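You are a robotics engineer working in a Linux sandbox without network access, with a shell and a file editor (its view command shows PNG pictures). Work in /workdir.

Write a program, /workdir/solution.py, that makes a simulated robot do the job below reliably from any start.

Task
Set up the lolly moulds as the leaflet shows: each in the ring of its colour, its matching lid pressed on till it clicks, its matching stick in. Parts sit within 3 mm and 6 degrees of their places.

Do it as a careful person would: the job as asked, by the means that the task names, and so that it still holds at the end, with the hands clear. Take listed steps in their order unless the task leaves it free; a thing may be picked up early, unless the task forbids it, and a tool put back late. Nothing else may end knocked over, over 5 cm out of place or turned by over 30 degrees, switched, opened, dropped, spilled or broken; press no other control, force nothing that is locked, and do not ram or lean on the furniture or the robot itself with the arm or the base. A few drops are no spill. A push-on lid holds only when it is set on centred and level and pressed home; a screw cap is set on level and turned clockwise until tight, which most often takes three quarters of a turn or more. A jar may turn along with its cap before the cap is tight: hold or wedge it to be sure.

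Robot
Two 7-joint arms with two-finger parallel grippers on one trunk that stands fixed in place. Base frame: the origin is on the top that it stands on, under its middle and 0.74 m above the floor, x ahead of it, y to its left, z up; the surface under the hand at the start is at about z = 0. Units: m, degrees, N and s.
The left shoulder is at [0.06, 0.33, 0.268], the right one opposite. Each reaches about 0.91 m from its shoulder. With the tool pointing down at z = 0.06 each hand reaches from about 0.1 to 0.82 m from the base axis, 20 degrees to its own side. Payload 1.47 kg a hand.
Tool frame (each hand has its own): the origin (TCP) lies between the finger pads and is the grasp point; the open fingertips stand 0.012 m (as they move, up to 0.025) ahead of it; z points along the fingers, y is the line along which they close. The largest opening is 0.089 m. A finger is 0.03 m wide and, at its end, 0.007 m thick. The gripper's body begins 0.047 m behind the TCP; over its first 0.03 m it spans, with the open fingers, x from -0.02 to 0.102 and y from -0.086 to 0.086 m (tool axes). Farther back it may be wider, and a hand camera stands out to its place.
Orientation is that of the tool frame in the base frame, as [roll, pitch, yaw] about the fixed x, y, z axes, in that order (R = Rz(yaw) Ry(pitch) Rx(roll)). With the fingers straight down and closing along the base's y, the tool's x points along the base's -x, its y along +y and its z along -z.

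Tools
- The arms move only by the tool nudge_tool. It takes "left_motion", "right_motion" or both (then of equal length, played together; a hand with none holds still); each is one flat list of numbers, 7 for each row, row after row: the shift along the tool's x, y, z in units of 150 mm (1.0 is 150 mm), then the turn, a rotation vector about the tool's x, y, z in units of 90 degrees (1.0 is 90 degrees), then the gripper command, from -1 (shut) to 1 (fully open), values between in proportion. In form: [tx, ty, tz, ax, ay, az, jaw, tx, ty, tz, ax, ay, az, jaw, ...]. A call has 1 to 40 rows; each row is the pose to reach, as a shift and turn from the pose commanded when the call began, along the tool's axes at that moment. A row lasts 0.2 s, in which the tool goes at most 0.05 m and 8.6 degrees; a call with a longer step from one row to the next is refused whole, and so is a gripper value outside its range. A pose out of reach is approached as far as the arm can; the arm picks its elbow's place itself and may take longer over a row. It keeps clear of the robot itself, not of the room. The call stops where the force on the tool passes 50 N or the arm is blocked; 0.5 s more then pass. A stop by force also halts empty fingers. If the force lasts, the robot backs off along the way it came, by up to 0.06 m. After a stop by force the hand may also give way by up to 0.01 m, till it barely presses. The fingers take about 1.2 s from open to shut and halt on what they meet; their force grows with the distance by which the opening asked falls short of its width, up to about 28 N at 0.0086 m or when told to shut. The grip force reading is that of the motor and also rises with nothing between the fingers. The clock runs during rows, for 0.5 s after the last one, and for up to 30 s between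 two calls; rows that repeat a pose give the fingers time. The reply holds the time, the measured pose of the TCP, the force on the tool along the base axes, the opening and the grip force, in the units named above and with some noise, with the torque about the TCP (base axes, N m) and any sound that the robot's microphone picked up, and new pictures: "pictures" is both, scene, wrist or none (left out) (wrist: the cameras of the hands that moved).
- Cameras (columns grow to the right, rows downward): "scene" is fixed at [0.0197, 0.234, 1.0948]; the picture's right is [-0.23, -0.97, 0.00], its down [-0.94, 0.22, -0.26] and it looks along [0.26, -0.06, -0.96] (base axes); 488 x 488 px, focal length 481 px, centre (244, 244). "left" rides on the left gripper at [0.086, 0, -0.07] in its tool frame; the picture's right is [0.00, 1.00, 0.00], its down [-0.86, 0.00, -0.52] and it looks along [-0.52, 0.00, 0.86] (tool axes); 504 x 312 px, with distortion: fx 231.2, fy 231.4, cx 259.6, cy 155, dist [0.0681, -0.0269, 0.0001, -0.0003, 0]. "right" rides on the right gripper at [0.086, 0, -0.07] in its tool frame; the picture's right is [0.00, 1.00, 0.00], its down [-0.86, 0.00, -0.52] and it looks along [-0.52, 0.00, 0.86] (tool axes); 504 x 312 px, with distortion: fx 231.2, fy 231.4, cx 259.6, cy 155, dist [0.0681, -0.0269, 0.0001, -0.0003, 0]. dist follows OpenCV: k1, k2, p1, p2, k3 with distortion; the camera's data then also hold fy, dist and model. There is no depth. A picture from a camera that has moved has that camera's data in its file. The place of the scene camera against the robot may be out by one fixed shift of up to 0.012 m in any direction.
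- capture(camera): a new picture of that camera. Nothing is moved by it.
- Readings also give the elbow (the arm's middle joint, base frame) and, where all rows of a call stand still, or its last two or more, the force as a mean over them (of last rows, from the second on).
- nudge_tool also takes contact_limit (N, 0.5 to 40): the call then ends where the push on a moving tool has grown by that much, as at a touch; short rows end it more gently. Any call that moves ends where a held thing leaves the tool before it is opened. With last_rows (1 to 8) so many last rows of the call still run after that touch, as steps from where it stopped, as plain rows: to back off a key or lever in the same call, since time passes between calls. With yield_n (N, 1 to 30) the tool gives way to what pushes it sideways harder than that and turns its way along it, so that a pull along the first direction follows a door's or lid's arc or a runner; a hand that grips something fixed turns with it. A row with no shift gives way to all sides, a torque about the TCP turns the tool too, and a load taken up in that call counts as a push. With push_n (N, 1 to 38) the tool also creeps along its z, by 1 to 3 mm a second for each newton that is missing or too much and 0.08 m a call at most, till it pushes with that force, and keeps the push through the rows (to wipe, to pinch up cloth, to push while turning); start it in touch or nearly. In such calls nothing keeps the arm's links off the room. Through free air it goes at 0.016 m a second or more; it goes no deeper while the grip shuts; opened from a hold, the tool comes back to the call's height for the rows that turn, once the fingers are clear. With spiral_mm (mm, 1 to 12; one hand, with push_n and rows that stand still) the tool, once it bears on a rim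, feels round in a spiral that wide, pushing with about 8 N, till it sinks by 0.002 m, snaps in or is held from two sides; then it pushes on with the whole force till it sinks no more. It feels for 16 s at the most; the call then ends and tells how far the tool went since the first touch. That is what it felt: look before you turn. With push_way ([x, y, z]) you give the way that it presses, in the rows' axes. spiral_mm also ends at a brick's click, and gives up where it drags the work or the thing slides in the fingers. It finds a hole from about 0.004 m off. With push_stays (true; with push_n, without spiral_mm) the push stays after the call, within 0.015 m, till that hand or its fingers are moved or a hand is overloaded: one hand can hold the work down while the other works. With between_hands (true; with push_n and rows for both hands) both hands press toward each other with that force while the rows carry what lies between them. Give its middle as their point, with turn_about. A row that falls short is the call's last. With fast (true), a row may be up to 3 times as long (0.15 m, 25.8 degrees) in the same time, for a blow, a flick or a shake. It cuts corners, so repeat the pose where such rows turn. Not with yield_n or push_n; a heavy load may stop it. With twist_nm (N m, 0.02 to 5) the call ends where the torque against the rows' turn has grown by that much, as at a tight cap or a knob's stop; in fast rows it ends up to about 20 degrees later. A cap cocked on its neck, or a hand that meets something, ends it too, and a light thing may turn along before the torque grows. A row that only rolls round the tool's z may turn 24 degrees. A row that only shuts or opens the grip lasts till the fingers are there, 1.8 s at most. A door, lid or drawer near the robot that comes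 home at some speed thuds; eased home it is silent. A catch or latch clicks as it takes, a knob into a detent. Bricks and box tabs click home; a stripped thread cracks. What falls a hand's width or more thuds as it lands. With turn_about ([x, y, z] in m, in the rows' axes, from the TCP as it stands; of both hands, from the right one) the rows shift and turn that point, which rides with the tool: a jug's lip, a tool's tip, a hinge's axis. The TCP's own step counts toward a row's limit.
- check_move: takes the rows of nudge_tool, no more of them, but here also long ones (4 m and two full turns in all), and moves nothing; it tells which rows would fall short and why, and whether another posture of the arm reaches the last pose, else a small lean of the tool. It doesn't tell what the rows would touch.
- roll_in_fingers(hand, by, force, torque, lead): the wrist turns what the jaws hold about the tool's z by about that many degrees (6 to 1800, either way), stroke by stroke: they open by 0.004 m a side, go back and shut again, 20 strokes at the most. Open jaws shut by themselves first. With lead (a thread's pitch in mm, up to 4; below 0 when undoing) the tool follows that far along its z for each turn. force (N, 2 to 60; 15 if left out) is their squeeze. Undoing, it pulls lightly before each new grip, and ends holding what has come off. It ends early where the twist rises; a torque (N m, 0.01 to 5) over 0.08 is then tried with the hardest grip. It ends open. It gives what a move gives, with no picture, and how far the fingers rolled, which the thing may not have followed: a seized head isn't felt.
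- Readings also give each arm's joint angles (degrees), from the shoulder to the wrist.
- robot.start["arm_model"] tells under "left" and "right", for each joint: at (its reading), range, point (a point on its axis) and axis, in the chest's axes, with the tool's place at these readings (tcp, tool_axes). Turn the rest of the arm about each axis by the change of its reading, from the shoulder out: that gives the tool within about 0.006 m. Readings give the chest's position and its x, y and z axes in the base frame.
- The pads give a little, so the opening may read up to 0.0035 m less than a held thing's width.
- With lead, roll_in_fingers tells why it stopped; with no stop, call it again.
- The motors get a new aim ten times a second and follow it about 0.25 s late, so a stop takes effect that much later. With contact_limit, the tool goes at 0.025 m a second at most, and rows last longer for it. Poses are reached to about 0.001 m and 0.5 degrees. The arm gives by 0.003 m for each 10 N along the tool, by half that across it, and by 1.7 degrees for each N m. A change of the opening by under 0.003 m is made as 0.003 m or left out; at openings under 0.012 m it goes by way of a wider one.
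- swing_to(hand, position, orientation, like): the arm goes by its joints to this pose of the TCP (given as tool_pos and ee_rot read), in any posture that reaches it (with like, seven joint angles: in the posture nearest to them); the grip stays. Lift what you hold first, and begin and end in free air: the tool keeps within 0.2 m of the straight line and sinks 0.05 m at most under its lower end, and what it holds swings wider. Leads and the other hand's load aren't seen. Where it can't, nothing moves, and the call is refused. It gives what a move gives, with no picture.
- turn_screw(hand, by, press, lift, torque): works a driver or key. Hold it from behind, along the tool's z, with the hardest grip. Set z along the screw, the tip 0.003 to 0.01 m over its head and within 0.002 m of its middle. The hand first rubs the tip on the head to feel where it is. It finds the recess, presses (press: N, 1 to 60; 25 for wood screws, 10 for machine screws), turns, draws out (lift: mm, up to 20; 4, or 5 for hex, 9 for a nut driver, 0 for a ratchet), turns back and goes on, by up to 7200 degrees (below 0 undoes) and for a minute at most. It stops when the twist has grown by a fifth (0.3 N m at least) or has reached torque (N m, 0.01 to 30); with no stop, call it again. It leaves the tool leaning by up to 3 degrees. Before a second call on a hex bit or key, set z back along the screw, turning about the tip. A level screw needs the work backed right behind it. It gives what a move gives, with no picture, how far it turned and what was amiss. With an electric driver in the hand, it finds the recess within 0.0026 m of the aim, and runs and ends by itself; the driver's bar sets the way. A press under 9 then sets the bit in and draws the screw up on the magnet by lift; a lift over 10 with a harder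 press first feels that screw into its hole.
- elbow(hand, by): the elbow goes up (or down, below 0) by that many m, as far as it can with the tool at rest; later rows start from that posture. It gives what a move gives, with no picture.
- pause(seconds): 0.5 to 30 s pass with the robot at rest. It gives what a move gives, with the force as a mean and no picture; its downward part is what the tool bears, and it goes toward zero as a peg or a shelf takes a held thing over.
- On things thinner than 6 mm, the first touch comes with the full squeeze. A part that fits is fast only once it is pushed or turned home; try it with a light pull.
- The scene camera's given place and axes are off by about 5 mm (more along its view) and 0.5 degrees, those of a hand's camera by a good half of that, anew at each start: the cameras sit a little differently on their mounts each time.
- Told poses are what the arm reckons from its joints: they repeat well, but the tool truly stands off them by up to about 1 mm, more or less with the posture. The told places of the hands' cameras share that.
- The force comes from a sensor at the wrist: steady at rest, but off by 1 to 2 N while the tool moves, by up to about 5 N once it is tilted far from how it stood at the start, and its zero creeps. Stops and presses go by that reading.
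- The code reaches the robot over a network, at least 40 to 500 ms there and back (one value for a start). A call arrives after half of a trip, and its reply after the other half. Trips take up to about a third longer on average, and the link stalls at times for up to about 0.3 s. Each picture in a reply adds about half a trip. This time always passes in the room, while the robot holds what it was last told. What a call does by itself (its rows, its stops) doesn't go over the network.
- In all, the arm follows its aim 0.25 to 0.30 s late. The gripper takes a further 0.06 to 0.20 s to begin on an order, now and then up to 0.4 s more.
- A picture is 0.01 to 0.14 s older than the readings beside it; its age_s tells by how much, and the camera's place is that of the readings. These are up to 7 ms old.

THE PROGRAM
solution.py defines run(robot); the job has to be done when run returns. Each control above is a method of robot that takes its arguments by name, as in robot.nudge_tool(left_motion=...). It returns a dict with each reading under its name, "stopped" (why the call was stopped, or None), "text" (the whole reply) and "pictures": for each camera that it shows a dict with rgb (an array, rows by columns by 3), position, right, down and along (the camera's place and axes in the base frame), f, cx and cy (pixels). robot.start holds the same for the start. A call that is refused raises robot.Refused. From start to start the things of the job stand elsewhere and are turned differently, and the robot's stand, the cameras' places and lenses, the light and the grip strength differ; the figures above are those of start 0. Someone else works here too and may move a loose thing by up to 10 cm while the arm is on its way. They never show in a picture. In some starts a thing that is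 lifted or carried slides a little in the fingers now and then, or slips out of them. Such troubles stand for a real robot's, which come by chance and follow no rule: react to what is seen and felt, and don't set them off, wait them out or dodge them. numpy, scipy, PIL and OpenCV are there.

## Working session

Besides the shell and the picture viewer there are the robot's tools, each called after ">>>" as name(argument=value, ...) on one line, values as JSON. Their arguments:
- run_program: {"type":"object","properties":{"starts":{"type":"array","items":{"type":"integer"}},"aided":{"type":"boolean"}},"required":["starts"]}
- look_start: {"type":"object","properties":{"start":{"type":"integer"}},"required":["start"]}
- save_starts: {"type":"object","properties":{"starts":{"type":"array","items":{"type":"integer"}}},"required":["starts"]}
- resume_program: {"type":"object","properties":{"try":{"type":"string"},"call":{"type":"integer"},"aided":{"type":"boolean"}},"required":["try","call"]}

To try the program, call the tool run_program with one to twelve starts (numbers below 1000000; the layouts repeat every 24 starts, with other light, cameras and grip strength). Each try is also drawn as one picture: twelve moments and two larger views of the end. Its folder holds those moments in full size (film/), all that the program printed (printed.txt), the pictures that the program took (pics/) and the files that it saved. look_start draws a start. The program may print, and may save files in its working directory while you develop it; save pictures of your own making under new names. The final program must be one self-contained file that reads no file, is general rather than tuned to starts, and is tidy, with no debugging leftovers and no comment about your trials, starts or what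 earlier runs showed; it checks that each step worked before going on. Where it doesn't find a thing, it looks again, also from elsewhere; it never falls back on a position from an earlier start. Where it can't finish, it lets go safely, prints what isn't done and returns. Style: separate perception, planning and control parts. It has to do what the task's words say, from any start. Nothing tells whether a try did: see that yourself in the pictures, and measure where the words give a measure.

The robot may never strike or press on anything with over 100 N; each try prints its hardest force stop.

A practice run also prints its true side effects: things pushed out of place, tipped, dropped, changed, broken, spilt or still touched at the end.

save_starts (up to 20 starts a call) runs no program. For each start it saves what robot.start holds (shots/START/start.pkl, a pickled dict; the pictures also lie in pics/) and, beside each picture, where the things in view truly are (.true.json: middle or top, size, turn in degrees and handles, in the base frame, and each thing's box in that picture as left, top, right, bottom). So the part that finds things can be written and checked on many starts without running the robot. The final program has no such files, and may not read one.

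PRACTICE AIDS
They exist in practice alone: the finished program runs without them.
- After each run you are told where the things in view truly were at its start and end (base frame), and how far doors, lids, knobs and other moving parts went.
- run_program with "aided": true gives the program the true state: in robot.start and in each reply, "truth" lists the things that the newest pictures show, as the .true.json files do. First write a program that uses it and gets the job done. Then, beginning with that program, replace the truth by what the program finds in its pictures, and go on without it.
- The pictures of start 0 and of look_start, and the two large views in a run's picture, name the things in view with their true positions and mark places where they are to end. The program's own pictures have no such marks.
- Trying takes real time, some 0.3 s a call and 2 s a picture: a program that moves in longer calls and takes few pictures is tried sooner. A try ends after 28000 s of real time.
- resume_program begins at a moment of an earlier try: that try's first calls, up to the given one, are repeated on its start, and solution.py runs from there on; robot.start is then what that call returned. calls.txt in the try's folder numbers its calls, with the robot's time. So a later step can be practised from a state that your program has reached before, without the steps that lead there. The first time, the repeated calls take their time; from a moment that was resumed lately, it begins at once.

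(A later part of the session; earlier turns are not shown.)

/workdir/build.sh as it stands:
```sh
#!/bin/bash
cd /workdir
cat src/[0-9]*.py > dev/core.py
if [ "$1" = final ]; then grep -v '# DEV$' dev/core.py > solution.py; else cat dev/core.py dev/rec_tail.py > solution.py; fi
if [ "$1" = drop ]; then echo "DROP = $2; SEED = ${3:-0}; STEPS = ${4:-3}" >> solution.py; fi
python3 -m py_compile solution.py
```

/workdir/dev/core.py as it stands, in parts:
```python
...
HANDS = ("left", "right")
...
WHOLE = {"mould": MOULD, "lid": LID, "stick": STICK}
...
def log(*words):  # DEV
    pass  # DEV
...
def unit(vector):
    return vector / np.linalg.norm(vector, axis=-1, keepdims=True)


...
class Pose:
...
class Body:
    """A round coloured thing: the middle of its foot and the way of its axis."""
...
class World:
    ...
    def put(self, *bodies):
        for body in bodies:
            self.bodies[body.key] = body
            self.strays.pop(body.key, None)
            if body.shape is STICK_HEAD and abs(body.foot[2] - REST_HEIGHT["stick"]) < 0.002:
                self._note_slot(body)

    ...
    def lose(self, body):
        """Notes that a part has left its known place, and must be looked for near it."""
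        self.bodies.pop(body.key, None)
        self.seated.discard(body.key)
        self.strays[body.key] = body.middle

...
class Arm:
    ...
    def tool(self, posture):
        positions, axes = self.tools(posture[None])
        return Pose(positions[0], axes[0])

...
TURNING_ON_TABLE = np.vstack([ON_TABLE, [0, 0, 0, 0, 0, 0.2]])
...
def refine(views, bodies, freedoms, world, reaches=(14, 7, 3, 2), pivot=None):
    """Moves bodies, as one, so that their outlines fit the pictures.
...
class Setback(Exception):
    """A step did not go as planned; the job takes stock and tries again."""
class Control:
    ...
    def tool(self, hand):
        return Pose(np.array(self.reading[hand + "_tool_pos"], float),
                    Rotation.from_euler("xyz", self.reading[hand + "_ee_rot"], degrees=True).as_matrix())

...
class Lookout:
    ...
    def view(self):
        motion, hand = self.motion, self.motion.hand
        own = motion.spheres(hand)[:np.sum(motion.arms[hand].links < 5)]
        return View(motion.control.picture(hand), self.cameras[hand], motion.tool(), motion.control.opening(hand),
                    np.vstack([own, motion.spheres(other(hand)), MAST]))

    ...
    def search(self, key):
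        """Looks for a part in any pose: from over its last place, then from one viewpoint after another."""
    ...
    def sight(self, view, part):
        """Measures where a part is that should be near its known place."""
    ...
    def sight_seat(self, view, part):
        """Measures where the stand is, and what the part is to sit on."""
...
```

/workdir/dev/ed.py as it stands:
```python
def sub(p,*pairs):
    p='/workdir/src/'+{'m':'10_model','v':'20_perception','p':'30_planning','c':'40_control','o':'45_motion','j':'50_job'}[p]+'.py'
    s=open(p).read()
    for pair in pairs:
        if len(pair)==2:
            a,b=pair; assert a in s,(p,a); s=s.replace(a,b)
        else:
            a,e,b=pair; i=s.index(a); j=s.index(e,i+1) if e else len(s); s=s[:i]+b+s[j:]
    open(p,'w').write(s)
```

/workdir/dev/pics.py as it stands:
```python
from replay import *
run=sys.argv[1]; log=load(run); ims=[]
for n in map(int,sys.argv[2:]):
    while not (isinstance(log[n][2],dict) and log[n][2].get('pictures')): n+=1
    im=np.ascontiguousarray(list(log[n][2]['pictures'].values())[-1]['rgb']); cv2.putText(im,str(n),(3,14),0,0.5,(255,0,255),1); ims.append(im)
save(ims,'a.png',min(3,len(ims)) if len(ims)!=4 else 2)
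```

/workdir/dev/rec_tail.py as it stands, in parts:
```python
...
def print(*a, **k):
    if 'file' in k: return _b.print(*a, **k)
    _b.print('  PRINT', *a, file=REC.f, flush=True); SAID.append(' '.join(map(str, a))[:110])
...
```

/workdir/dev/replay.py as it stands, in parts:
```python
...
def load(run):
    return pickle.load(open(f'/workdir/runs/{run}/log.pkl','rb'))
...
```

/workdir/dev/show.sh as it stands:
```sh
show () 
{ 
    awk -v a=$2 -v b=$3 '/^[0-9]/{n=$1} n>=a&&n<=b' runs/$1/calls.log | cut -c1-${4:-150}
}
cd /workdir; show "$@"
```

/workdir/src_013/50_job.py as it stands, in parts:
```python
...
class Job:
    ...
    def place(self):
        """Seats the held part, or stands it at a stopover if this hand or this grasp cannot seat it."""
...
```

View /workdir/dev/a.png

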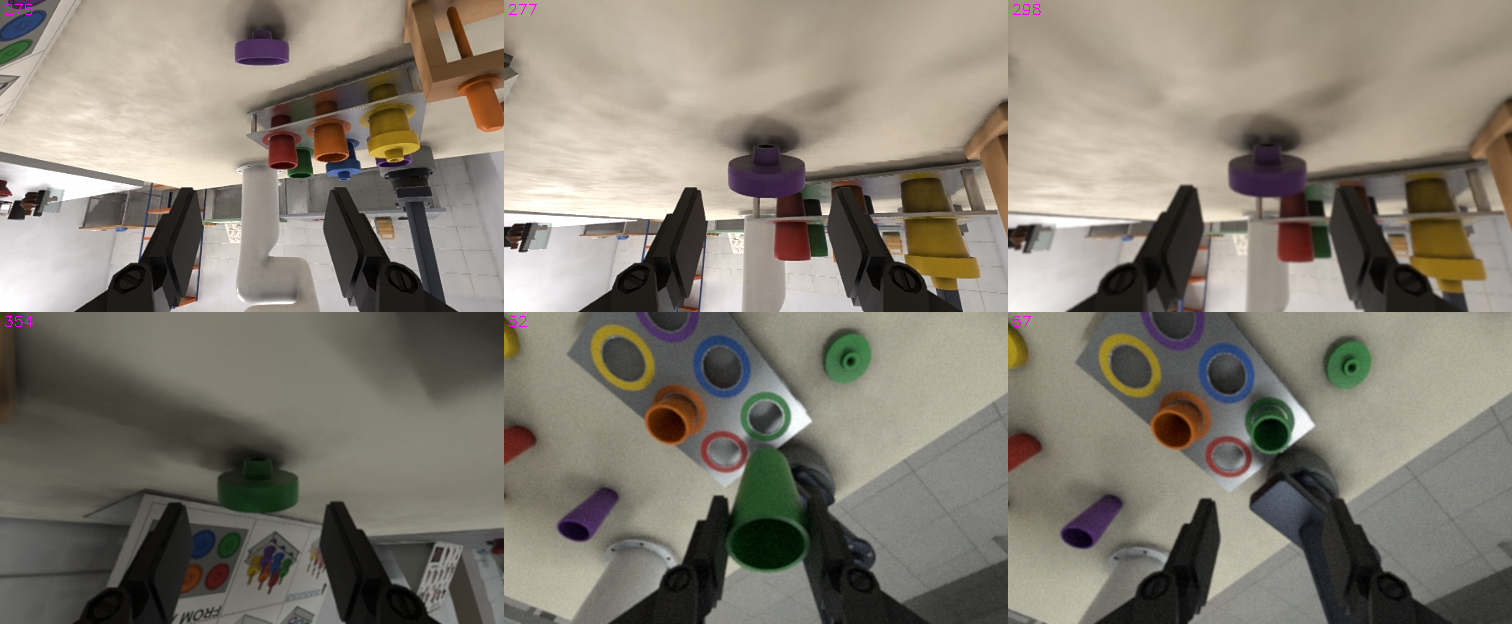

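```bash
cd /workdir/dev && cat > _e.py <<'E'
from ed import sub
sub('j',
("    def sight(self, view, part):","    def sight_seat(",'''    def sight(self, view, part):
        """Measures where a part is that should be near its known place. A flat view tells too little for that."""
        if unit(part.middle - view.position)[2] > -0.5:
            return part
        fit = refine([view], [part], TURNING_ON_TABLE, self.world)
        log('sight', part.key, ((fit.bodies[0].foot - part.foot) * 1000).round(1), round(fit.support, 2), fit.in_sight, (fit.bodies[0].foot * 1000).round(1))  # DEV
        if fit.support > 0.55 and fit.in_sight >= 20:
            self.world.put(*fit.bodies)
            return fit.bodies[0]
        if np.linalg.norm(part.middle - self.doubted) < 0.004:
            return part
        self.doubted = part.middle
        self.world.lose(part)
        raise Setback("it is not where it was")

'''),
('''Measures where a part is that should be near its known place. A flat view tells too little for that."""''',
'''Measures where a part is that should be near its known place.

        That place stands if the view is too flat to tell, or if it was doubted before and a search bore it out.
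        """'''),
("for hand in HANDS}\n\n    def view","for hand in HANDS}\n        self.doubted = np.zeros(3)\n\n    def view"))
E
python3 _e.py; cd ..; ./build.sh drop "(0.7,0,0.7)" 2 3; cd dev; python3 names.py core.py
```

```text
undefined set() set()
unused {'words'}
long [790, 955, 1203, 1312, 1369, 2003]
```

>>> run_program(starts=[28,29,32,37,38,40,42,45], aided=true)

```text
start 28: the program ran to its end; ended at 1200 s after 794 calls; force stops 0; side effects: none; picture: runs/024_start28/film.png
truly, at the start (base frame, m): lolly stand middle [0.188, -0.104, 0.021], turned -61.0 degrees; red lolly mould middle [0.266, 0.133, 0.038], turned 152.0 degrees; red lolly stick middle [0.47, -0.265, 0.064], turned -93.0 degrees; orange lolly mould middle [0.48, 0.188, 0.038], turned -125.0 degrees; orange lolly stick middle [0.477, -0.151, 0.064], turned -93.0 degrees; yellow lolly mould middle [0.484, 0.065, 0.038], turned 67.0 degrees; yellow lolly stick middle [0.468, -0.303, 0.064], turned -93.0 degrees; green lolly mould middle [0.152, 0.12, 0.038], turned -86.0 degrees; green lolly stick middle [0.466, -0.341, 0.064], turned -93.0 degrees; blue lolly mould middle [0.195, 0.229, 0.038], turned 170.0 degrees; blue lolly stick middle [0.475, -0.189, 0.064], turned -93.0 degrees; purple lolly mould middle [0.401, 0.256, 0.038], turned -92.0 degrees; purple lolly stick middle [0.473, -0.227, 0.064], turned -93.0 degrees; red mould lid middle [0.109, -0.458, 0.012], turned -104.0 degrees; orange mould lid middle [0.249, -0.509, 0.012], turned 22.0 degrees; yellow mould lid middle [0.309, -0.399, 0.012], turned -105.0 degrees
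truly, at the end (base frame, m): lolly stand middle [0.193, -0.108, 0.021], turned -64.0 degrees; red lolly mould middle [0.194, -0.031, 0.044], turned 104.0 degrees; red lolly stick middle [0.194, -0.03, 0.079], turned 20.0 degrees; orange lolly mould middle [0.224, -0.093, 0.044], turned -170.0 degrees; orange lolly stick middle [0.225, -0.092, 0.079], turned -89.0 degrees; yellow lolly mould middle [0.254, -0.153, 0.044], turned 65.0 degrees; yellow lolly stick middle [0.253, -0.153, 0.079], turned 154.0 degrees; green lolly mould middle [0.133, -0.062, 0.044], turned -46.0 degrees; green lolly stick middle [0.133, -0.062, 0.079], turned -48.0 degrees; blue lolly mould middle [0.162, -0.123, 0.044], turned -119.0 degrees; blue lolly stick middle [0.162, -0.122, 0.079], turned -71.0 degrees; purple lolly mould middle [0.193, -0.184, 0.044], turned 140.0 degrees; purple lolly stick middle [0.193, -0.183, 0.079], turned -160.0 degrees; red mould lid middle [0.194, -0.031, 0.083], turned -30.0 degrees; orange mould lid middle [0.224, -0.093, 0.083], turned 128.0 degrees; yellow mould lid middle [0.254, -0.153, 0.083], turned -88.0 degrees
15 lines; last: All six moulds are set up.

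start 29: the program ran to its end; ended at 1513 s after 770 calls; force stops 0; side effects: none; picture: runs/024_start29/film.png
truly, at the start (base frame, m): lolly stand middle [0.209, 0.167, 0.021], turned -15.0 degrees; red lolly mould middle [0.368, 0.322, 0.038], turned -137.0 degrees; red lolly stick middle [0.395, -0.069, 0.064], turned -90.0 degrees; orange lolly mould middle [0.175, 0.419, 0.038], turned -76.0 degrees; orange lolly stick middle [0.395, 0.045, 0.064], turned -90.0 degrees; yellow lolly mould middle [0.342, 0.564, 0.038], turned 36.0 degrees; yellow lolly stick middle [0.395, -0.107, 0.064], turned -90.0 degrees; green lolly mould middle [0.255, 0.306, 0.038], turned 17.0 degrees; green lolly stick middle [0.395, -0.145, 0.064], turned -90.0 degrees; blue lolly mould middle [0.384, 0.241, 0.038], turned 78.0 degrees; blue lolly stick middle [0.395, 0.007, 0.064], turned -90.0 degrees; purple lolly mould middle [0.092, 0.501, 0.038], turned 42.0 degrees; purple lolly stick middle [0.395, -0.031, 0.064], turned -90.0 degrees; orange mould lid middle [0.323, -0.226, 0.012], turned -150.0 degrees; yellow mould lid middle [0.38, 0.123, 0.012], turned 60.0 degrees; green mould lid middle [0.176, -0.195, 0.012], turned -125.0 degrees
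truly, at the end (base frame, m): lolly stand middle [0.209, 0.167, 0.021], turned -15.0 degrees; red lolly mould middle [0.153, 0.216, 0.044], turned -16.0 degrees; red lolly stick middle [0.153, 0.215, 0.079], turned -165.0 degrees; orange lolly mould middle [0.218, 0.199, 0.044], turned 97.0 degrees; orange lolly stick middle [0.219, 0.198, 0.079], turned -105.0 degrees; yellow lolly mould middle [0.284, 0.182, 0.044], turned -30.0 degrees; yellow lolly stick middle [0.284, 0.182, 0.079], turned -127.0 degrees; green lolly mould middle [0.135, 0.151, 0.044], turned 126.0 degrees; green lolly stick middle [0.135, 0.151, 0.079], turned -45.0 degrees; blue lolly mould middle [0.2, 0.135, 0.044], turned -119.0 degrees; blue lolly stick middle [0.36, 0.084, 0.012], turned 61.0 degrees; purple lolly mould middle [0.266, 0.116, 0.044], turned 39.0 degrees; purple lolly stick middle [0.266, 0.115, 0.079], turned 19.0 degrees; red mould lid middle [0.153, 0.216, 0.083], turned 154.0 degrees; orange mould lid middle [0.218, 0.199, 0.083], turned -87.0 degrees; yellow mould lid middle [0.284, 0.182, 0.083], turned 60.0 degrees
19 lines; last: Not done: blue stick

start 32: the program ran to its end; ended at 1266 s after 772 calls; force stops 0; side effects: none; picture: runs/024_start32/film.png
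truly, at the start (base frame, m): lolly stand middle [0.182, -0.03, 0.021], turned -167.0 degrees; red lolly mould middle [0.229, 0.187, 0.038], turned 116.0 degrees; red lolly stick middle [0.384, -0.312, 0.064], turned -86.0 degrees; orange lolly mould middle [0.11, 0.193, 0.038], turned -45.0 degrees; orange lolly stick middle [0.377, -0.198, 0.064], turned -86.0 degrees; yellow lolly mould middle [0.309, 0.23, 0.038], turned 82.0 degrees; yellow lolly stick middle [0.387, -0.35, 0.064], turned -86.0 degrees; green lolly mould middle [0.395, 0.071, 0.038], turned 132.0 degrees; green lolly stick middle [0.389, -0.388, 0.064], turned -86.0 degrees; blue lolly mould middle [0.351, 0.148, 0.038], turned 88.0 degrees; blue lolly stick middle [0.379, -0.236, 0.064], turned -86.0 degrees; purple lolly mould middle [0.486, -0.073, 0.038], turned -67.0 degrees; purple lolly stick middle [0.382, -0.274, 0.064], turned -86.0 degrees; red mould lid middle [0.517, -0.163, 0.012], turned -16.0 degrees; orange mould lid middle [0.259, -0.265, 0.012], turned 28.0 degrees; yellow mould lid middle [0.391, -0.015, 0.012], turned -98.0 degrees
truly, at the end (base frame, m): lolly stand middle [0.182, -0.03, 0.021], turned -167.0 degrees; red lolly mould middle [0.257, -0.048, 0.044], turned 159.0 degrees; red lolly stick middle [0.258, -0.048, 0.079], turned -73.0 degrees; orange lolly mould middle [0.19, -0.063, 0.044], turned 179.0 degrees; orange lolly stick middle [0.19, -0.064, 0.079], turned 157.0 degrees; yellow lolly mould middle [0.124, -0.079, 0.044], turned 54.0 degrees; yellow lolly stick middle [0.124, -0.079, 0.079], turned -120.0 degrees; green lolly mould middle [0.242, 0.019, 0.044], turned 130.0 degrees; green lolly stick middle [0.242, 0.019, 0.079], turned 19.0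 degrees; blue lolly mould middle [0.175, 0.004, 0.044], turned -134.0 degrees; blue lolly stick middle [0.176, 0.003, 0.079], turned -12.0 degrees; purple lolly mould middle [0.108, -0.012, 0.044], turned 131.0 degrees; purple lolly stick middle [0.108, -0.013, 0.079], turned -172.0 degrees; red mould lid middle [0.257, -0.048, 0.083], turned 41.0 degrees; orange mould lid middle [0.19, -0.063, 0.083], turned 26.0 degrees; yellow mould lid middle [0.124, -0.079, 0.083], turned -112.0 degrees
16 lines; last: All six moulds are set up.

start 37: the program ran to its end; ended at 1224 s after 672 calls; force stops 0; side effects: none; picture: runs/024_start37/film.png
truly, at the start (base frame, m): lolly stand middle [0.251, -0.044, 0.021], turned -89.0 degrees; red lolly mould middle [0.452, 0.194, 0.038], turned 138.0 degrees; red lolly stick middle [0.38, -0.271, 0.064], turned -90.0 degrees; orange lolly mould middle [0.442, 0.293, 0.038], turned 69.0 degrees; orange lolly stick middle [0.379, -0.157, 0.064], turned -90.0 degrees; yellow lolly mould middle [0.173, 0.172, 0.038], turned 86.0 degrees; yellow lolly stick middle [0.38, -0.309, 0.064], turned -90.0 degrees; green lolly mould middle [0.266, 0.433, 0.038], turned 23.0 degrees; green lolly stick middle [0.38, -0.347, 0.064], turned -90.0 degrees; blue lolly mould middle [0.349, 0.164, 0.038], turned 172.0 degrees; blue lolly stick middle [0.379, -0.195, 0.064], turned -90.0 degrees; purple lolly mould middle [0.073, 0.203, 0.038], turned 155.0 degrees; purple lolly stick middle [0.379, -0.233, 0.064], turned -90.0 degrees; red mould lid middle [0.229, -0.461, 0.012], turned 137.0 degrees; orange mould lid middle [0.082, -0.209, 0.012], turned -111.0 degrees; yellow mould lid middle [0.525, -0.364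, 0.012], turned 125.0 degrees
truly, at the end (base frame, m): lolly stand middle [0.251, -0.044, 0.021], turned -89.0 degrees; red lolly mould middle [0.282, 0.024, 0.044], turned 75.0 degrees; red lolly stick middle [0.25, 0.008, 0.051], turned -169.0 degrees; orange lolly mould middle [0.285, -0.044, 0.044], turned -5.0 degrees; orange lolly stick middle [0.286, -0.044, 0.079], turned -142.0 degrees; yellow lolly mould middle [0.287, -0.112, 0.044], turned 101.0 degrees; yellow lolly stick middle [0.287, -0.113, 0.079], turned 31.0 degrees; green lolly mould middle [0.216, 0.024, 0.044], turned 39.0 degrees; green lolly stick middle [0.217, 0.024, 0.079], turned -96.0 degrees; blue lolly mould middle [0.217, -0.045, 0.044], turned 146.0 degrees; blue lolly stick middle [0.217, -0.045, 0.079], turned -11.0 degrees; purple lolly mould middle [0.219, -0.113, 0.044], turned 117.0 degrees; purple lolly stick middle [0.22, -0.113, 0.079], turned -90.0 degrees; red mould lid middle [0.282, 0.024, 0.083], turned 134.0 degrees; orange mould lid middle [0.285, -0.044, 0.083], turned 128.0 degrees; yellow mould lid middle [0.287, -0.112, 0.083], turned 110.0 degrees
15 lines; last: Not done: red stick

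start 38: the program ran to its end; ended at 1685 s after 887 calls; force stops 0; side effects: none; picture: runs/024_start38/film.png
truly, at the start (base frame, m): lolly stand middle [0.269, 0.191, 0.021], turned -89.0 degrees; red lolly mould middle [0.313, 0.436, 0.038], turned -113.0 degrees; red lolly stick middle [0.395, -0.019, 0.064], turned -90.0 degrees; orange lolly mould middle [0.401, 0.384, 0.038], turned -63.0 degrees; orange lolly stick middle [0.395, 0.095, 0.064], turned -90.0 degrees; yellow lolly mould middle [0.413, 0.263, 0.038], turned 164.0 degrees; yellow lolly stick middle [0.395, -0.057, 0.064], turned -90.0 degrees; green lolly mould middle [0.182, 0.484, 0.038], turned -173.0 degrees; green lolly stick middle [0.395, -0.095, 0.064], turned -90.0 degrees; blue lolly mould middle [0.089, 0.518, 0.038], turned -137.0 degrees; blue lolly stick middle [0.395, 0.057, 0.064], turned -90.0 degrees; purple lolly mould middle [0.083, 0.181, 0.038], turned -41.0 degrees; purple lolly stick middle [0.395, 0.019, 0.064], turned -90.0 degrees; red mould lid middle [0.081, 0.075, 0.012], turned 21.0 degrees; orange mould lid middle [0.287, -0.093, 0.012], turned -51.0 degrees; yellow mould lid middle [0.406, 0.186, 0.012], turned 25.0 degrees
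truly, at the end (base frame, m): lolly stand middle [0.269, 0.191, 0.021], turned -89.0 degrees; red lolly mould middle [0.301, 0.259, 0.044], turned -149.0 degrees; red lolly stick middle [0.301, 0.258, 0.079], turned 167.0 degrees; orange lolly mould middle [0.303, 0.191, 0.044], turned -57.0 degrees; orange lolly stick middle [0.303, 0.191, 0.079], turned -57.0 degrees; yellow lolly mould middle [0.305, 0.123, 0.044], turned 120.0 degrees; yellow lolly stick middle [0.305, 0.123, 0.079], turned -85.0 degrees; green lolly mould middle [0.234, 0.258, 0.044], turned 119.0 degrees; green lolly stick middle [0.234, 0.258, 0.079], turned -109.0 degrees; blue lolly mould middle [0.235, 0.19, 0.044], turned 152.0 degrees; blue lolly stick middle [0.235, 0.189, 0.079], turned -120.0 degrees; purple lolly mould middle [0.236, 0.121, 0.044], turned -135.0 degrees; purple lolly stick middle [0.236, 0.122, 0.079], turned 139.0 degrees; red mould lid middle [0.301, 0.259, 0.083], turned 66.0 degrees; orange mould lid middle [0.303, 0.191, 0.083], turned -35.0 degrees; yellow mould lid middle [0.305, 0.123, 0.083], turned 12.0 degrees
17 lines; last: All six moulds are set up.

start 40: the program ran to its end; ended at 1357 s after 814 calls; force stops 0; side effects: none; picture: runs/024_start40/film.png
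truly, at the start (base frame, m): lolly stand middle [0.265, -0.233, 0.021], turned -90.0 degrees; red lolly mould middle [0.347, 0.196, 0.038], turned -11.0 degrees; red lolly stick middle [0.4, -0.384, 0.064], turned -85.0 degrees; orange lolly mould middle [0.117, 0.013, 0.038], turned -161.0 degrees; orange lolly stick middle [0.389, -0.271, 0.064], turned -85.0 degrees; yellow lolly mould middle [0.383, 0.053, 0.038], turned 174.0 degrees; yellow lolly stick middle [0.403, -0.422, 0.064], turned -85.0 degrees; green lolly mould middle [0.221, -0.052, 0.038], turned -43.0 degrees; green lolly stick middle [0.406, -0.46, 0.064], turned -85.0 degrees; blue lolly mould middle [0.31, 0.014, 0.038], turned -1.0 degrees; blue lolly stick middle [0.393, -0.309, 0.064], turned -85.0 degrees; purple lolly mould middle [0.368, -0.065, 0.038], turned -39.0 degrees; purple lolly stick middle [0.396, -0.347, 0.064], turned -85.0 degrees; red mould lid middle [0.154, -0.522, 0.012], turned 3.0 degrees; orange mould lid middle [0.42, -0.636, 0.012], turned -22.0 degrees; yellow mould lid middle [0.28, -0.458, 0.012], turned -92.0 degrees
truly, at the end (base frame, m): lolly stand middle [0.265, -0.233, 0.021], turned -90.0 degrees; red lolly mould middle [0.299, -0.165, 0.044], turned -28.0 degrees; red lolly stick middle [0.299, -0.165, 0.079], turned -98.0 degrees; orange lolly mould middle [0.299, -0.233, 0.044], turned -103.0 degrees; orange lolly stick middle [0.298, -0.233, 0.079], turned -117.0 degrees; yellow lolly mould middle [0.3, -0.3, 0.044], turned 131.0 degrees; yellow lolly stick middle [0.299, -0.3, 0.079], turned -106.0 degrees; green lolly mould middle [0.23, -0.165, 0.044], turned -103.0 degrees; green lolly stick middle [0.542, -0.26, 0.01], turned -98.0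 degrees; blue lolly mould middle [0.231, -0.233, 0.044], turned -47.0 degrees; blue lolly stick middle [0.231, -0.233, 0.079], turned -83.0 degrees; purple lolly mould middle [0.232, -0.302, 0.044], turned -28.0 degrees; purple lolly stick middle [0.362, -0.327, 0.048], turned -18.0 degrees; red mould lid middle [0.299, -0.165, 0.083], turned -15.0 degrees; orange mould lid middle [0.299, -0.233, 0.083], turned 37.0 degrees; yellow mould lid middle [0.3, -0.3, 0.083], turned -30.0 degrees
13 lines; last: Not done: green stick, purple stick

start 42: the program ran to its end; ended at 938 s after 597 calls; force stops 0; side effects: none; picture: runs/024_start42/film.png
truly, at the start (base frame, m): lolly stand middle [0.265, 0.159, 0.021], turned -84.0 degrees; red lolly mould middle [0.399, 0.328, 0.038], turned -139.0 degrees; red lolly stick middle [0.461, -0.045, 0.064], turned -86.0 degrees; orange lolly mould middle [0.353, 0.585, 0.038], turned -152.0 degrees; orange lolly stick middle [0.453, 0.069, 0.064], turned -86.0 degrees; yellow lolly mould middle [0.407, 0.442, 0.038], turned -174.0 degrees; yellow lolly stick middle [0.464, -0.083, 0.064], turned -86.0 degrees; green lolly mould middle [0.484, 0.172, 0.038], turned 143.0 degrees; green lolly stick middle [0.467, -0.12, 0.064], turned -86.0 degrees; blue lolly mould middle [0.325, 0.35, 0.038], turned -142.0 degrees; blue lolly stick middle [0.455, 0.031, 0.064], turned -86.0 degrees; purple lolly mould middle [0.199, 0.436, 0.038], turned 45.0 degrees; purple lolly stick middle [0.458, -0.007, 0.064], turned -86.0 degrees; red mould lid middle [0.114, -0.162, 0.012], turned 45.0 degrees; orange mould lid middle [0.282, -0.012, 0.012], turned 156.0 degrees; yellow mould lid middle [0.233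, -0.238, 0.012], turned 175.0 degrees
truly, at the end (base frame, m): lolly stand middle [0.265, 0.159, 0.021], turned -84.0 degrees; red lolly mould middle [0.291, 0.23, 0.044], turned -11.0 degrees; red lolly stick middle [0.292, 0.231, 0.079], turned -57.0 degrees; orange lolly mould middle [0.299, 0.163, 0.044], turned 164.0 degrees; orange lolly stick middle [0.299, 0.163, 0.079], turned -78.0 degrees; yellow lolly mould middle [0.306, 0.095, 0.044], turned -175.0 degrees; yellow lolly stick middle [0.307, 0.094, 0.079], turned -72.0 degrees; green lolly mould middle [0.224, 0.223, 0.044], turned 141.0 degrees; green lolly stick middle [0.224, 0.224, 0.079], turned 104.0 degrees; blue lolly mould middle [0.231, 0.155, 0.044], turned 174.0 degrees; blue lolly stick middle [0.232, 0.155, 0.079], turned -70.0 degrees; purple lolly mould middle [0.239, 0.088, 0.044], turned 76.0 degrees; purple lolly stick middle [0.239, 0.087, 0.079], turned -81.0 degrees; red mould lid middle [0.291, 0.23, 0.083], turned 74.0 degrees; orange mould lid middle [0.299, 0.163, 0.083], turned 142.0 degrees; yellow mould lid middle [0.306, 0.095, 0.083], turned -141.0 degrees
13 lines; last: All six moulds are set up.

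start 45: the program ran to its end; ended at 1162 s after 720 calls; force stops 2, the hardest at 90 N; side effects: none; picture: runs/024_start45/film.png
truly, at the start (base frame, m): lolly stand middle [0.202, 0.092, 0.021], turned 17.0 degrees; red lolly mould middle [0.3, 0.396, 0.038], turned 44.0 degrees; red lolly stick middle [0.396, -0.135, 0.064], turned -92.0 degrees; orange lolly mould middle [0.121, 0.516, 0.038], turned -102.0 degrees; orange lolly stick middle [0.4, -0.021, 0.064], turned -92.0 degrees; yellow lolly mould middle [0.366, 0.248, 0.038], turned 173.0 degrees; yellow lolly stick middle [0.395, -0.173, 0.064], turned -92.0 degrees; green lolly mould middle [0.22, 0.285, 0.038], turned -178.0 degrees; green lolly stick middle [0.394, -0.211, 0.064], turned -92.0 degrees; blue lolly mould middle [0.276, -0.065, 0.038], turned -33.0 degrees; blue lolly stick middle [0.399, -0.059, 0.064], turned -92.0 degrees; purple lolly mould middle [0.376, 0.352, 0.038], turned 140.0 degrees; purple lolly stick middle [0.398, -0.097, 0.064], turned -92.0 degrees; red mould lid middle [0.538, 0.032, 0.012], turned 125.0 degrees; orange mould lid middle [0.244, -0.341, 0.012], turned -75.0 degrees; yellow mould lid middle [0.451, -0.287, 0.012], turned 63.0 degrees
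truly, at the end (base frame, m): lolly stand middle [0.201, 0.094, 0.021], turned 18.0 degrees; red lolly mould middle [0.127, 0.105, 0.044], turned -125.0 degrees; red lolly stick middle [0.397, -0.135, 0.064], turned -92.0 degrees; orange lolly mould middle [0.191, 0.127, 0.044], turned 133.0 degrees; orange lolly stick middle [0.26, -0.05, 0.01], turned 150.0 degrees; yellow lolly mould middle [0.256, 0.147, 0.044], turned 121.0 degrees; yellow lolly stick middle [0.395, -0.173, 0.064], turned -92.0 degrees; green lolly mould middle [0.147, 0.04, 0.044], turned -153.0 degrees; green lolly stick middle [0.394, -0.211, 0.064], turned -92.0 degrees; blue lolly mould middle [0.213, 0.062, 0.044], turned 31.0 degrees; blue lolly stick middle [0.399, -0.059, 0.064], turned -92.0 degrees; purple lolly mould middle [0.276, 0.083, 0.046], turned -1.0 degrees; purple lolly stick middle [0.398, -0.097, 0.064], turned -92.0 degrees; red mould lid middle [0.127, 0.105, 0.083], turned 24.0 degrees; orange mould lid middle [0.191, 0.127, 0.083], turned -76.0 degrees; yellow mould lid middle [0.256, 0.147, 0.083], turned 80.0 degrees
22 lines; last: Not done: red stick, orange stick, yellow stick, green stick, blue stick, purple stick
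```

```bash
cd /workdir && python3 dev/sum3.py 024 | sed -E 's/\[[-0-9]+ [-0-9]+ (10|18|19)\]//g'
```

```text
## 024_start28
   91 no route right [ 70.  16.  -2. 107.   8. 114.   7.] [-101.   34. -119.  167.  133.  -41.  129.] [0.046 0.047]
   91 no route right [ 70.  16.  -2. 107.   8. 114.   7.] [-129.   68. -124.  161. -169.  -29.   49.] [0.046 0.047]
   91 no route right [ 70.  16.  -2. 107.   8. 114.   7.] [-100.   32. -120.  167.  131.  -42.  130.] [0.046 0.047]
   114 no route right [-136.   79. -130.  164. -148.  -34.   21.] [-82.  46.  98. 163. -56.  -7. 169.] [0.046 0.038]
   794 PRINT All six moulds are set up.
   green mould gone "something has been moved"@47 up(r0S) DROP t85(r-58S) "the stand is not where it was"@90 slid@111 "the stand is not where it was"@111 slid@113 "the stand is not where it was"@113 slid@133 up(r0S)
   red mould DROP t86(l-85) t86(r-45S)
   orange mould DROP t85(l-35S)
   purple mould DROP t86(l-85) slid@336 t86(r45S) "the stand is not where it was"@363
   red lid (r-35) up(r0S)
   green lid (r-35) up(r0S)
   yellow stick DROP t91(r-55S)
   red stick DROP up(r0S)
   purple stick DROP t90(r65S)
   blue stick DROP up(r0S)
   orange stick DROP up(r0S)
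## 024_start29
   276 no route left [ -72.  -63.  -41.  177.  -40.   65. -120.] [ 134.   22.   72.  133.   15.   96. -147.] [0.021 0.058]
   770 PRINT Not done: blue stick
   blue mould DROP t85(l-100) t85(r-20S)
   red mould DROP t86(l58S)
   orange mould DROP t85(r90) t86(r-35S)
   purple mould DROP t85(l-20S)
   yellow mould DROP up(l0S)
   purple lid SLIP@353 up(r-12) up(r0S)
   red lid  "out of reach for now"@417  "out of reach for now"@453  "out of reach for now"@453  "out of reach for now"@453 (l0S) up(l0S)
   green stick DROP up(l0S)
   yellow stick DROP t90(l-45S)
   purple stick DROP t90(l97) t90(r-35S)
   blue stick DROP t95[360 84 12] "out of reach for now"@637  "out of reach for now"@719  "out of reach for now"@763
   red stick DROP up(l20S) slid@758
## 024_start32
   772 PRINT All six moulds are set up.
   purple mould DROP t86(l-35S) "the stand is not where it was"@110 "the stand is not where it was"@114 "the stand is not where it was"@118 up(l0S) "it is not seen in its place"@147
   blue mould DROP t86(l-20S)
   red mould DROP t86(l-20S)
   orange mould DROP t86(l90) t85(l45S)
   yellow mould SLIP@360 t85(l45S) DROP t86(l45S)
   purple lid (l-35) up(l0S)
   yellow stick DROP up(r0S)
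   red stick DROP up(r0S)
   purple stick DROP up(r0S)
   orange stick DROP t90(l-45S) "a move fell short"@730 (r-45S)
## 024_start37
   672 PRINT Not done: red stick
   blue mould gone "something has been moved"@32 up(r0S) DROP t86(l90) t86(l-35S)
   yellow mould DROP t86(l-35S)
   purple mould DROP t86(l-20S)
   orange lid (r-35) up(l0S)
   green stick DROP up(r0S)
   blue stick DROP up(r0S)
   orange stick DROP t90(r-55S) "the fingers did not close on it"@539 t90(l-65S)
   red stick "it is not seen in its place"@581 t5[282 28 78](l0S) "it did not go in"@635 "it did not go in"@642 slid@646 "it did not go in"@648 "something is in the way"@654 t91[250 7 51] "out of reach for now"@671
## 024_start38
   887 PRINT All six moulds are set up.
   purple mould DROP t85(l-58S)
   yellow mould DROP t86(l-58ST)
   orange mould DROP t85(l-20S)
   red mould DROP t86(l-35S)
   green mould DROP t86(l90) t86(r45S) "the stand is not where it was"@308
   blue mould DROP t86(l90) t86(r45S)
   green lid SLIP@434 up(l0S)
   red lid slid@530
   orange stick DROP t90(r83) t90(l-45S)
   purple stick DROP t90(l-55S)
   red stick DROP t90(l97) t90(l-45S)
   yellow stick DROP t90(r55S) "the fingers did not close on it"@786 t90(l55S) "the fingers did not close on it"@807 t90(l-55S)
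   green stick gone "something has been moved"@846 up(l0S) DROP up(r0S)
## 024_start40
   814 PRINT Not done: green stick, purple stick
   yellow mould DROP t86(r58S)
   orange mould DROP t86(l90) t86(l-20S)
   purple mould DROP t86(r-35S)
   blue lid (r-35) up(l0S)
   green lid (r-35) up(r0S)
   green stick DROP
   yellow stick DROP up(r0S)
   red stick DROP up(r0S)
   purple stick DROP t18[362 -327 47] "out of reach for now"@594  "out of reach for now"@699  "out of reach for now"@752
   blue stick DROP up(r0S)
   orange stick DROP t90(r-83) t90(r-35S)
## 024_start42
   597 PRINT All six moulds are set up.
   red mould DROP t87 "out of reach for now"@70 (l-20S)
   purple mould DROP t86(l-20S) SLIP@132 t86(l-20S) SLIP@154 t86(l-20S) "it did not go in"@181 slid@185
   red lid (l-22) up(r0S) gone "something has been moved"@348 up(r0S)
   green stick DROP up(r0S)
   yellow stick DROP up(r0S)
   red stick DROP up(r0S)
   purple stick DROP up(r0S)
   orange stick DROP up(l0S)
## 024_start45
   501 PRINT swing failed right [ 130.  -58.  -42.  136.   41.   62. -122.] [ 137.  -66.  -44.  136.   23.   66. -117.] [ 127.  -58.  -42
   718 PRINT Stopped: the arm keeps meeting something that it has not seen
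   720 PRINT Not done: red stick, orange stick, yellow stick, green stick, blue stick, purple stick
   blue mould DROP t86(r85) t86(r-20S) "the fingers did not close on it"@102 t86(l-20S)
   yellow mould DROP t86(r-85) slid@173 t87(r-20S) slid@199
   green mould DROP t86(l90) t85(r-35S) slid@274
   purple mould DROP t86(l-20S)
   red mould DROP t85(l-35S)
   orange mould DROP t85(l-45S)
   blue lid gone "something has been moved"@491 up(r0S)
   orange stick DROP t90(l55S) "the fingers did not close on it"@592 t91(l-55S) "the stand is not where it was"@619 "the stand is not where it was"@623 "the stand is not where it was"@626 t90(r-55S) "the stand is not where it was"@662 "the stand is not where it was"@671 "the stand is not where it was"@676 "something is in the way"@684 t90(l-20S) "stopped in row 5 (left hand): the "@711 (l-45S) "stopped in row 5 (left hand): the "@716
```

```bash
cd /workdir && dev/show.sh 024_start37 574 581 | grep -v "^[0-9]* .*\(swing\|captu\)\| err"; dev/show.sh 024_start37 582 636 | grep -v "^[0-9]* .*\(swing\|captu\)\| err\|anyhow\|nudge"; cd dev; cat > tr.py <<'E'
from replay import *
log=load(sys.argv[1]); last=None
for n,(name,k,r) in enumerate(log):
    if isinstance(r,dict):
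        for t in r.get('truth') or []:
            if all(w in t['name'] for w in sys.argv[2].split()) and t['name'].endswith(sys.argv[2].split()[-1]):
                s=np.array([*np.array(t['centre'])*1000,t.get('tilt',0)])
                if (last is None or abs(s-last).max()>0.8) and n>=int(sys.argv[3]) and n<=int(sys.argv[4]): print(n,s.round(1),end=' | '); last=s
print()
E
python3 tr.py 024_start37 "red mould" 0 700; python3 tr.py 024_start37 "red lid" 300 700;  python3 tr.py 024_start37 "red stick" 570 700; python3 pics.py 024_start37 575 581 584 629
```

```text
      placed ('stick', 'blue') [-0.8 -0.1  0. ] 0.91 23
      placed ('stick', 'green') [-1.3  0.5  0. ] 0.94 32
      placed ('stick', 'orange') [-1.5  0.7  0. ] 1.0 15
      placed ('stick', 'purple') [0.8 0.7 0. ] 1.0 24
      placed ('stick', 'red') [-3.   1.3  0. ] 0.87 30
  PRINT red stick: it is not seen in its place
582 1014.6 cpu0.1 pause right {'seconds': 1.0} [0.474, -0.2416, 0.5526] 0.0309 [0.1, -0.8, 0.4]   
      placed ('stick', 'red') [0. 0. 0.] 0.0 17
      placed ('stick', 'red') [-2.7  1.3  0. ] 0.95 38
      placed ('stick', 'red') [-3.   1.5  0. ] 1.0 54
      placed ('stick', 'red') [-3.   1.5  0. ] 0.98 60
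      placed ('stick', 'red') [-3.1  1.5  0. ] 0.97 86
      fallen ('stick', 'red') [282.6  28.1  78.6] [ 0.02 -0.09  1.  ] 5
      fallen ('stick', 'red') [282.5  28.   78.5] [ 0.02 -0.09  1.  ] 5
      == ('stick', 'red') [281.  32.  29.] Plan(cost=np.float64(2.07321003445475), hand='left', grasp=Grasp(tip=0.072, width=0.013, tilt=0.0, aside=0.
      stroke left 1.82 [ 51. -13.   4. 127.  -1.  70.  23.]
      sight ('stick', 'red') [-1.3 -0.2  0. ] 1.0 29 [280.1  32.   29.2]
      held 0.0129 [-1.   0.  96.9] [ 0.5 -0. ]
      stroke left 0.36 [ 57. -23.  -6. 137.  -2.  65. -38.]
      load ('stick', 'red') [1.1 0.7 1.8] [-0.8 -0.1 -0. ] 0.79 61 
      stand [-2.4  1.1  0. ] 0.91 227
      base ('lid', 'red') [-0.9  0.1  0. ] 1.0 33 to ring [-0.3  0.2]
      high 65.4
  PRINT red stick: it did not go in
636 1138.6 cpu0.0 pause right {'seconds': 1.0} [0.4744, -0.2421, 0.5518] 0.0309 [-0.1, -0.4, 0.5]   
0 [452. 194.  38.   0.] | 157 [452. 193.  38.   0.] | 158 [452. 193. 182.   0.] | 159 [284.  25. 183.   0.] | 161 [283.  25.  90.   1.] | 162 [284.  24.  44.   0.] | 382 [285.  24.  44.   0.] | 383 [285.  26.  44.   2.] | 384 [284.  25.  44.   0.] | 635 [285.  24.  44.   3.] | 636 [285.  24.  44.   4.] | 637 [283.  25.  44.   0.] | 642 [284.  23.  45.   9.] | 644 [282.  25.  44.   0.] | 648 [283.  24.  44.   0.] | 650 [282.  24.  44.   0.] | 654 [283.  24.  44.   0.] | 656 [282.  24.  44.   0.] | 
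300 [ 229. -461.   12.    0.] | 375 [ 228. -461.   12.    0.] | 376 [ 229. -462.  157.    0.] | 377 [ 310. -410.  191.    3.] | 378 [ 377. -291.  205.    5.] | 379 [284.  55. 157.   0.] | 381 [284.  23. 104.   0.] | 382 [284.  24.  84.   0.] | 383 [286.  27.  83.   2.] | 384 [284.  25.  83.   0.] | 635 [288.  23.  84.   3.] | 636 [288.  23.  84.   4.] | 637 [283.  25.  83.   0.] | 642 [290.  21.  84.   9.] | 643 [289.  21.  84.   9.] | 644 [282.  25.  83.   0.] | 648 [283.  24.  83.   0.] | 650 [282.  24.  83.   0.] | 654 [283.  24.  83.   0.] | 656 [282.  24.  83.   0.] | 
570 [284.  25.  79.   0.] | 629 [284.  26.  79.   2.] | 630 [286.  21. 196.   3.] | 631 [286.  54. 195.   4.] | 632 [287.  54. 195.   4.] | 633 [283.  21. 157.   4.] | 634 [283.  21. 145.   5.] | 635 [290.  21. 145.   6.] | 636 [290.  20. 145.   7.] | 637 [283.  57. 191.   6.] | 638 [252.  24. 196.   6.] | 640 [287.  24. 156.   6.] | 641 [287.  24. 144.   6.] | 642 [294.  19. 133.  11.] | 643 [294.  18. 133.  11.] | 644 [252.  25. 191.  11.] | 645 [283.  -5. 195.  11.] | 647 [282.  31. 158.  10.] | 648 [282.  29. 134.   9.] | 650 [281.  -5. 196.  10.] | 651 [289.  19. 196.   8.] | 653 [287.  19. 154.   7.] | 654 [289.  21. 134.   7.] | 656 [288.  19. 195.   7.] | 657 [288.  19. 134.   7.] | 658 [250.   8.  51.  88.] | 659 [250.   8.  51.  90.] | 
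```

View /workdir/dev/a.png

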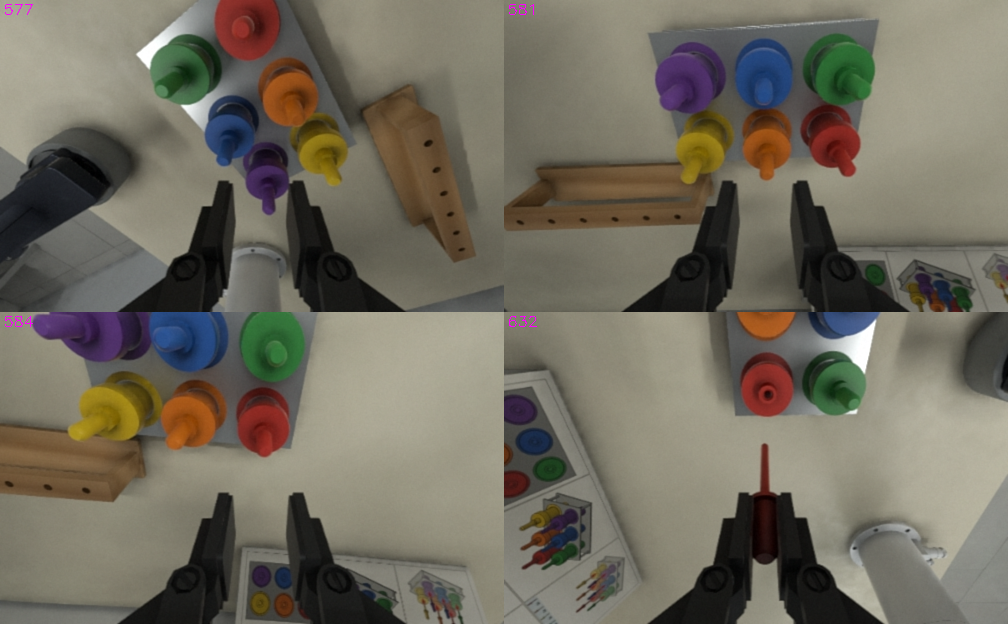

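```bash
cd /workdir/dev && cat > t_slides.py <<'E'
from replay import *
import glob,os
from multiprocessing import Pool
def f(run):
    c=f'cache/held_{run}.pkl'
    if os.path.exists(c): return pickle.load(open(c,'rb'))
    log=load(run); txt=open(f'/workdir/runs/{run}/calls.log').read(); out=[]; n=0; L=txt.split('\n')
    for i,l in enumerate(L):
        if l[:1].isdigit(): n=int(l.split()[0])
        if '== (' in l and 'tip=' in l:
            g=re.search(r"tip=(?:np.float64\()?([-\d.e]+).*tilt=(?:np.float64\()?([-\d.e]+)",l); tip,gt=float(g[1]),float(g[2])
        if m:=re.match(r"\s+held (\S+) \[([^\]]*)\] \[([^\]]*)\]",l):
            foot=np.array(m[2].split(),float)/1000; a=np.radians(np.array(m[3].split(),float)); ax=np.append(a,-np.sign(np.cos(gt))*np.sqrt(max(0,1-a@a)))
        if m:=re.match(r"\s+load \('(\w+)', '(\w+)'\) \[([^\]]*)\] \[([^\]]*)\] (\S+) (\d+) ?(SLID)?",l):
            hand=log[n][1]['camera']; k=n
            while not(isinstance(log[k][2],dict) and hand+'_tool_pos' in log[k][2]): k-=1
            r=log[k][2]; tool=Pose(np.array(r[hand+'_tool_pos']),Rotation.from_euler('xyz',r[hand+'_ee_rot'],degrees=True).as_matrix())
            before=(foot.copy(),ax.copy())
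            if m[7]: foot=foot+np.array(m[3].split(),float)/1000; ax=unit(ax+np.radians(np.array(m[4].split(),float)))
            t=[t for t in (log[n][2].get('truth') or [])+(r.get('truth') or []) if t['name'].split()[0]==m[2] and t['name'].split()[-1]==m[1]]
            high=next((x.split()[1] for x in L[i:i+10] if x.strip().startswith('high')),None)
            if t: out.append(dict(run=run,n=n,name=m[1],colour=m[2],tip=tip,gt=gt,before=before,after=(foot.copy(),ax.copy()),true=(np.array(t[0]['centre'])-tool.position)@tool.axes,tilt=t[0].get('tilt',0),slid=bool(m[7]),support=float(m[5]),high=high))
    pickle.dump(out,open(c,'wb')); return out
def all_held():
    runs=[d.split('/')[-2] for d in sorted(glob.glob('/workdir/runs/0*/log.pkl')) if int(d.split('/')[-2][:3])>=16]
    with Pool(2) as p: return sum(p.map(f,runs,1),[])
if __name__=='__main__':
    A=all_held(); print(len(A))
    for name in WHOLE:
        h=Body(WHOLE[name],'',np.zeros(3)).height/2; B=[a for a in A if a['name']==name]; print(name,len(B))
        for a in B:
            e0=(a['true']-a['before'][0]-h*a['before'][1])*1000; e1=(a['true']-a['after'][0]-h*a['after'][1])*1000
            if (abs(e0).max()>2.6 or abs(e1).max()>2.6) and a['high']: print('  ',a['run'][:3]+a['run'][9:],a['n'],round(a['gt']*57.3),e0.round().astype(int),e1.round().astype(int) if a['slid'] else '',a['tilt'],a['support'],a['high'])
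E
python3 t_slides.py
```

```text
959
mould 380
   01721 127 0 [ 0 -1 -5] [-1 -1 -1] 1 1.0 -0.6
   0175 199 58 [ 3  1 -1]  0 1.0 -2.3
   02144 39 20 [ 0  0 -4]  0 0.97 -3.0
   02445 199 -20 [-3  0 -1] [-2 -1  2] 5 0.8 1.3
lid 287
   01721 195 0 [0 0 4]  1 1.0 5.3
   0179 239 0 [0 1 5] [-1  0  0] 0 1.0 1.6
   01819 270 0 [0 0 4]  1 0.99 6.0
   01820 298 0 [0 1 5] [0 1 0] 0 0.99 1.5
   02438 530 0 [-1  0  7] [-1  1  1] 0 0.99 2.9
stick 292
   02130 638 0 [-3  0  0] [-1  1  1] 5 0.8 60.4
   02130 645 0 [-5  0  0]  13 0.27 55.0
   02429 758 20 [0 0 0] [-1  1 12] 0 0.47 0.1
   02437 632 0 [ 3 -1  0]  4 0.79 65.4
   02437 639 0 [ 4  0 -1]  6 0.9 64.7
   02437 646 0 [ 7  0 -1] [ 6  0 -1] 11 0.81 53.7
```

```bash
cd /workdir && for s in 28 32 37 38 45; do awk -v s=$s '/^[0-9]/{n=$1} /== \(/{match($0,/tilt=(np.float64\()?[-0-9.]+/); t=substr($0,RSTART,RLENGTH); sub(/.*[=(]/,"",t)} /^ +stand /{ if (t*t>0.3) printf "%s %s t%d %s\n", s,n,t*57.3,$0}' runs/024_start$s/calls.log; done | sed 's/  */ /g' | cut -c1-70 | paste - - | column -t -s$'\t'; cd dev; python3 pics.py 024_start28 90 111 363; cp a.png m0.png; python3 pics.py 024_start32 110; cp a.png m1.png; python3 pics.py 024_start45 619 662; python3 -c "
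import cv2,numpy as np; cv2.imwrite('a.png',np.vstack([cv2.imread('m0.png'),np.hstack([cv2.imread('m1.png'),cv2.imread('a.png')])]))"
```

```text
bash: column: command not found
```

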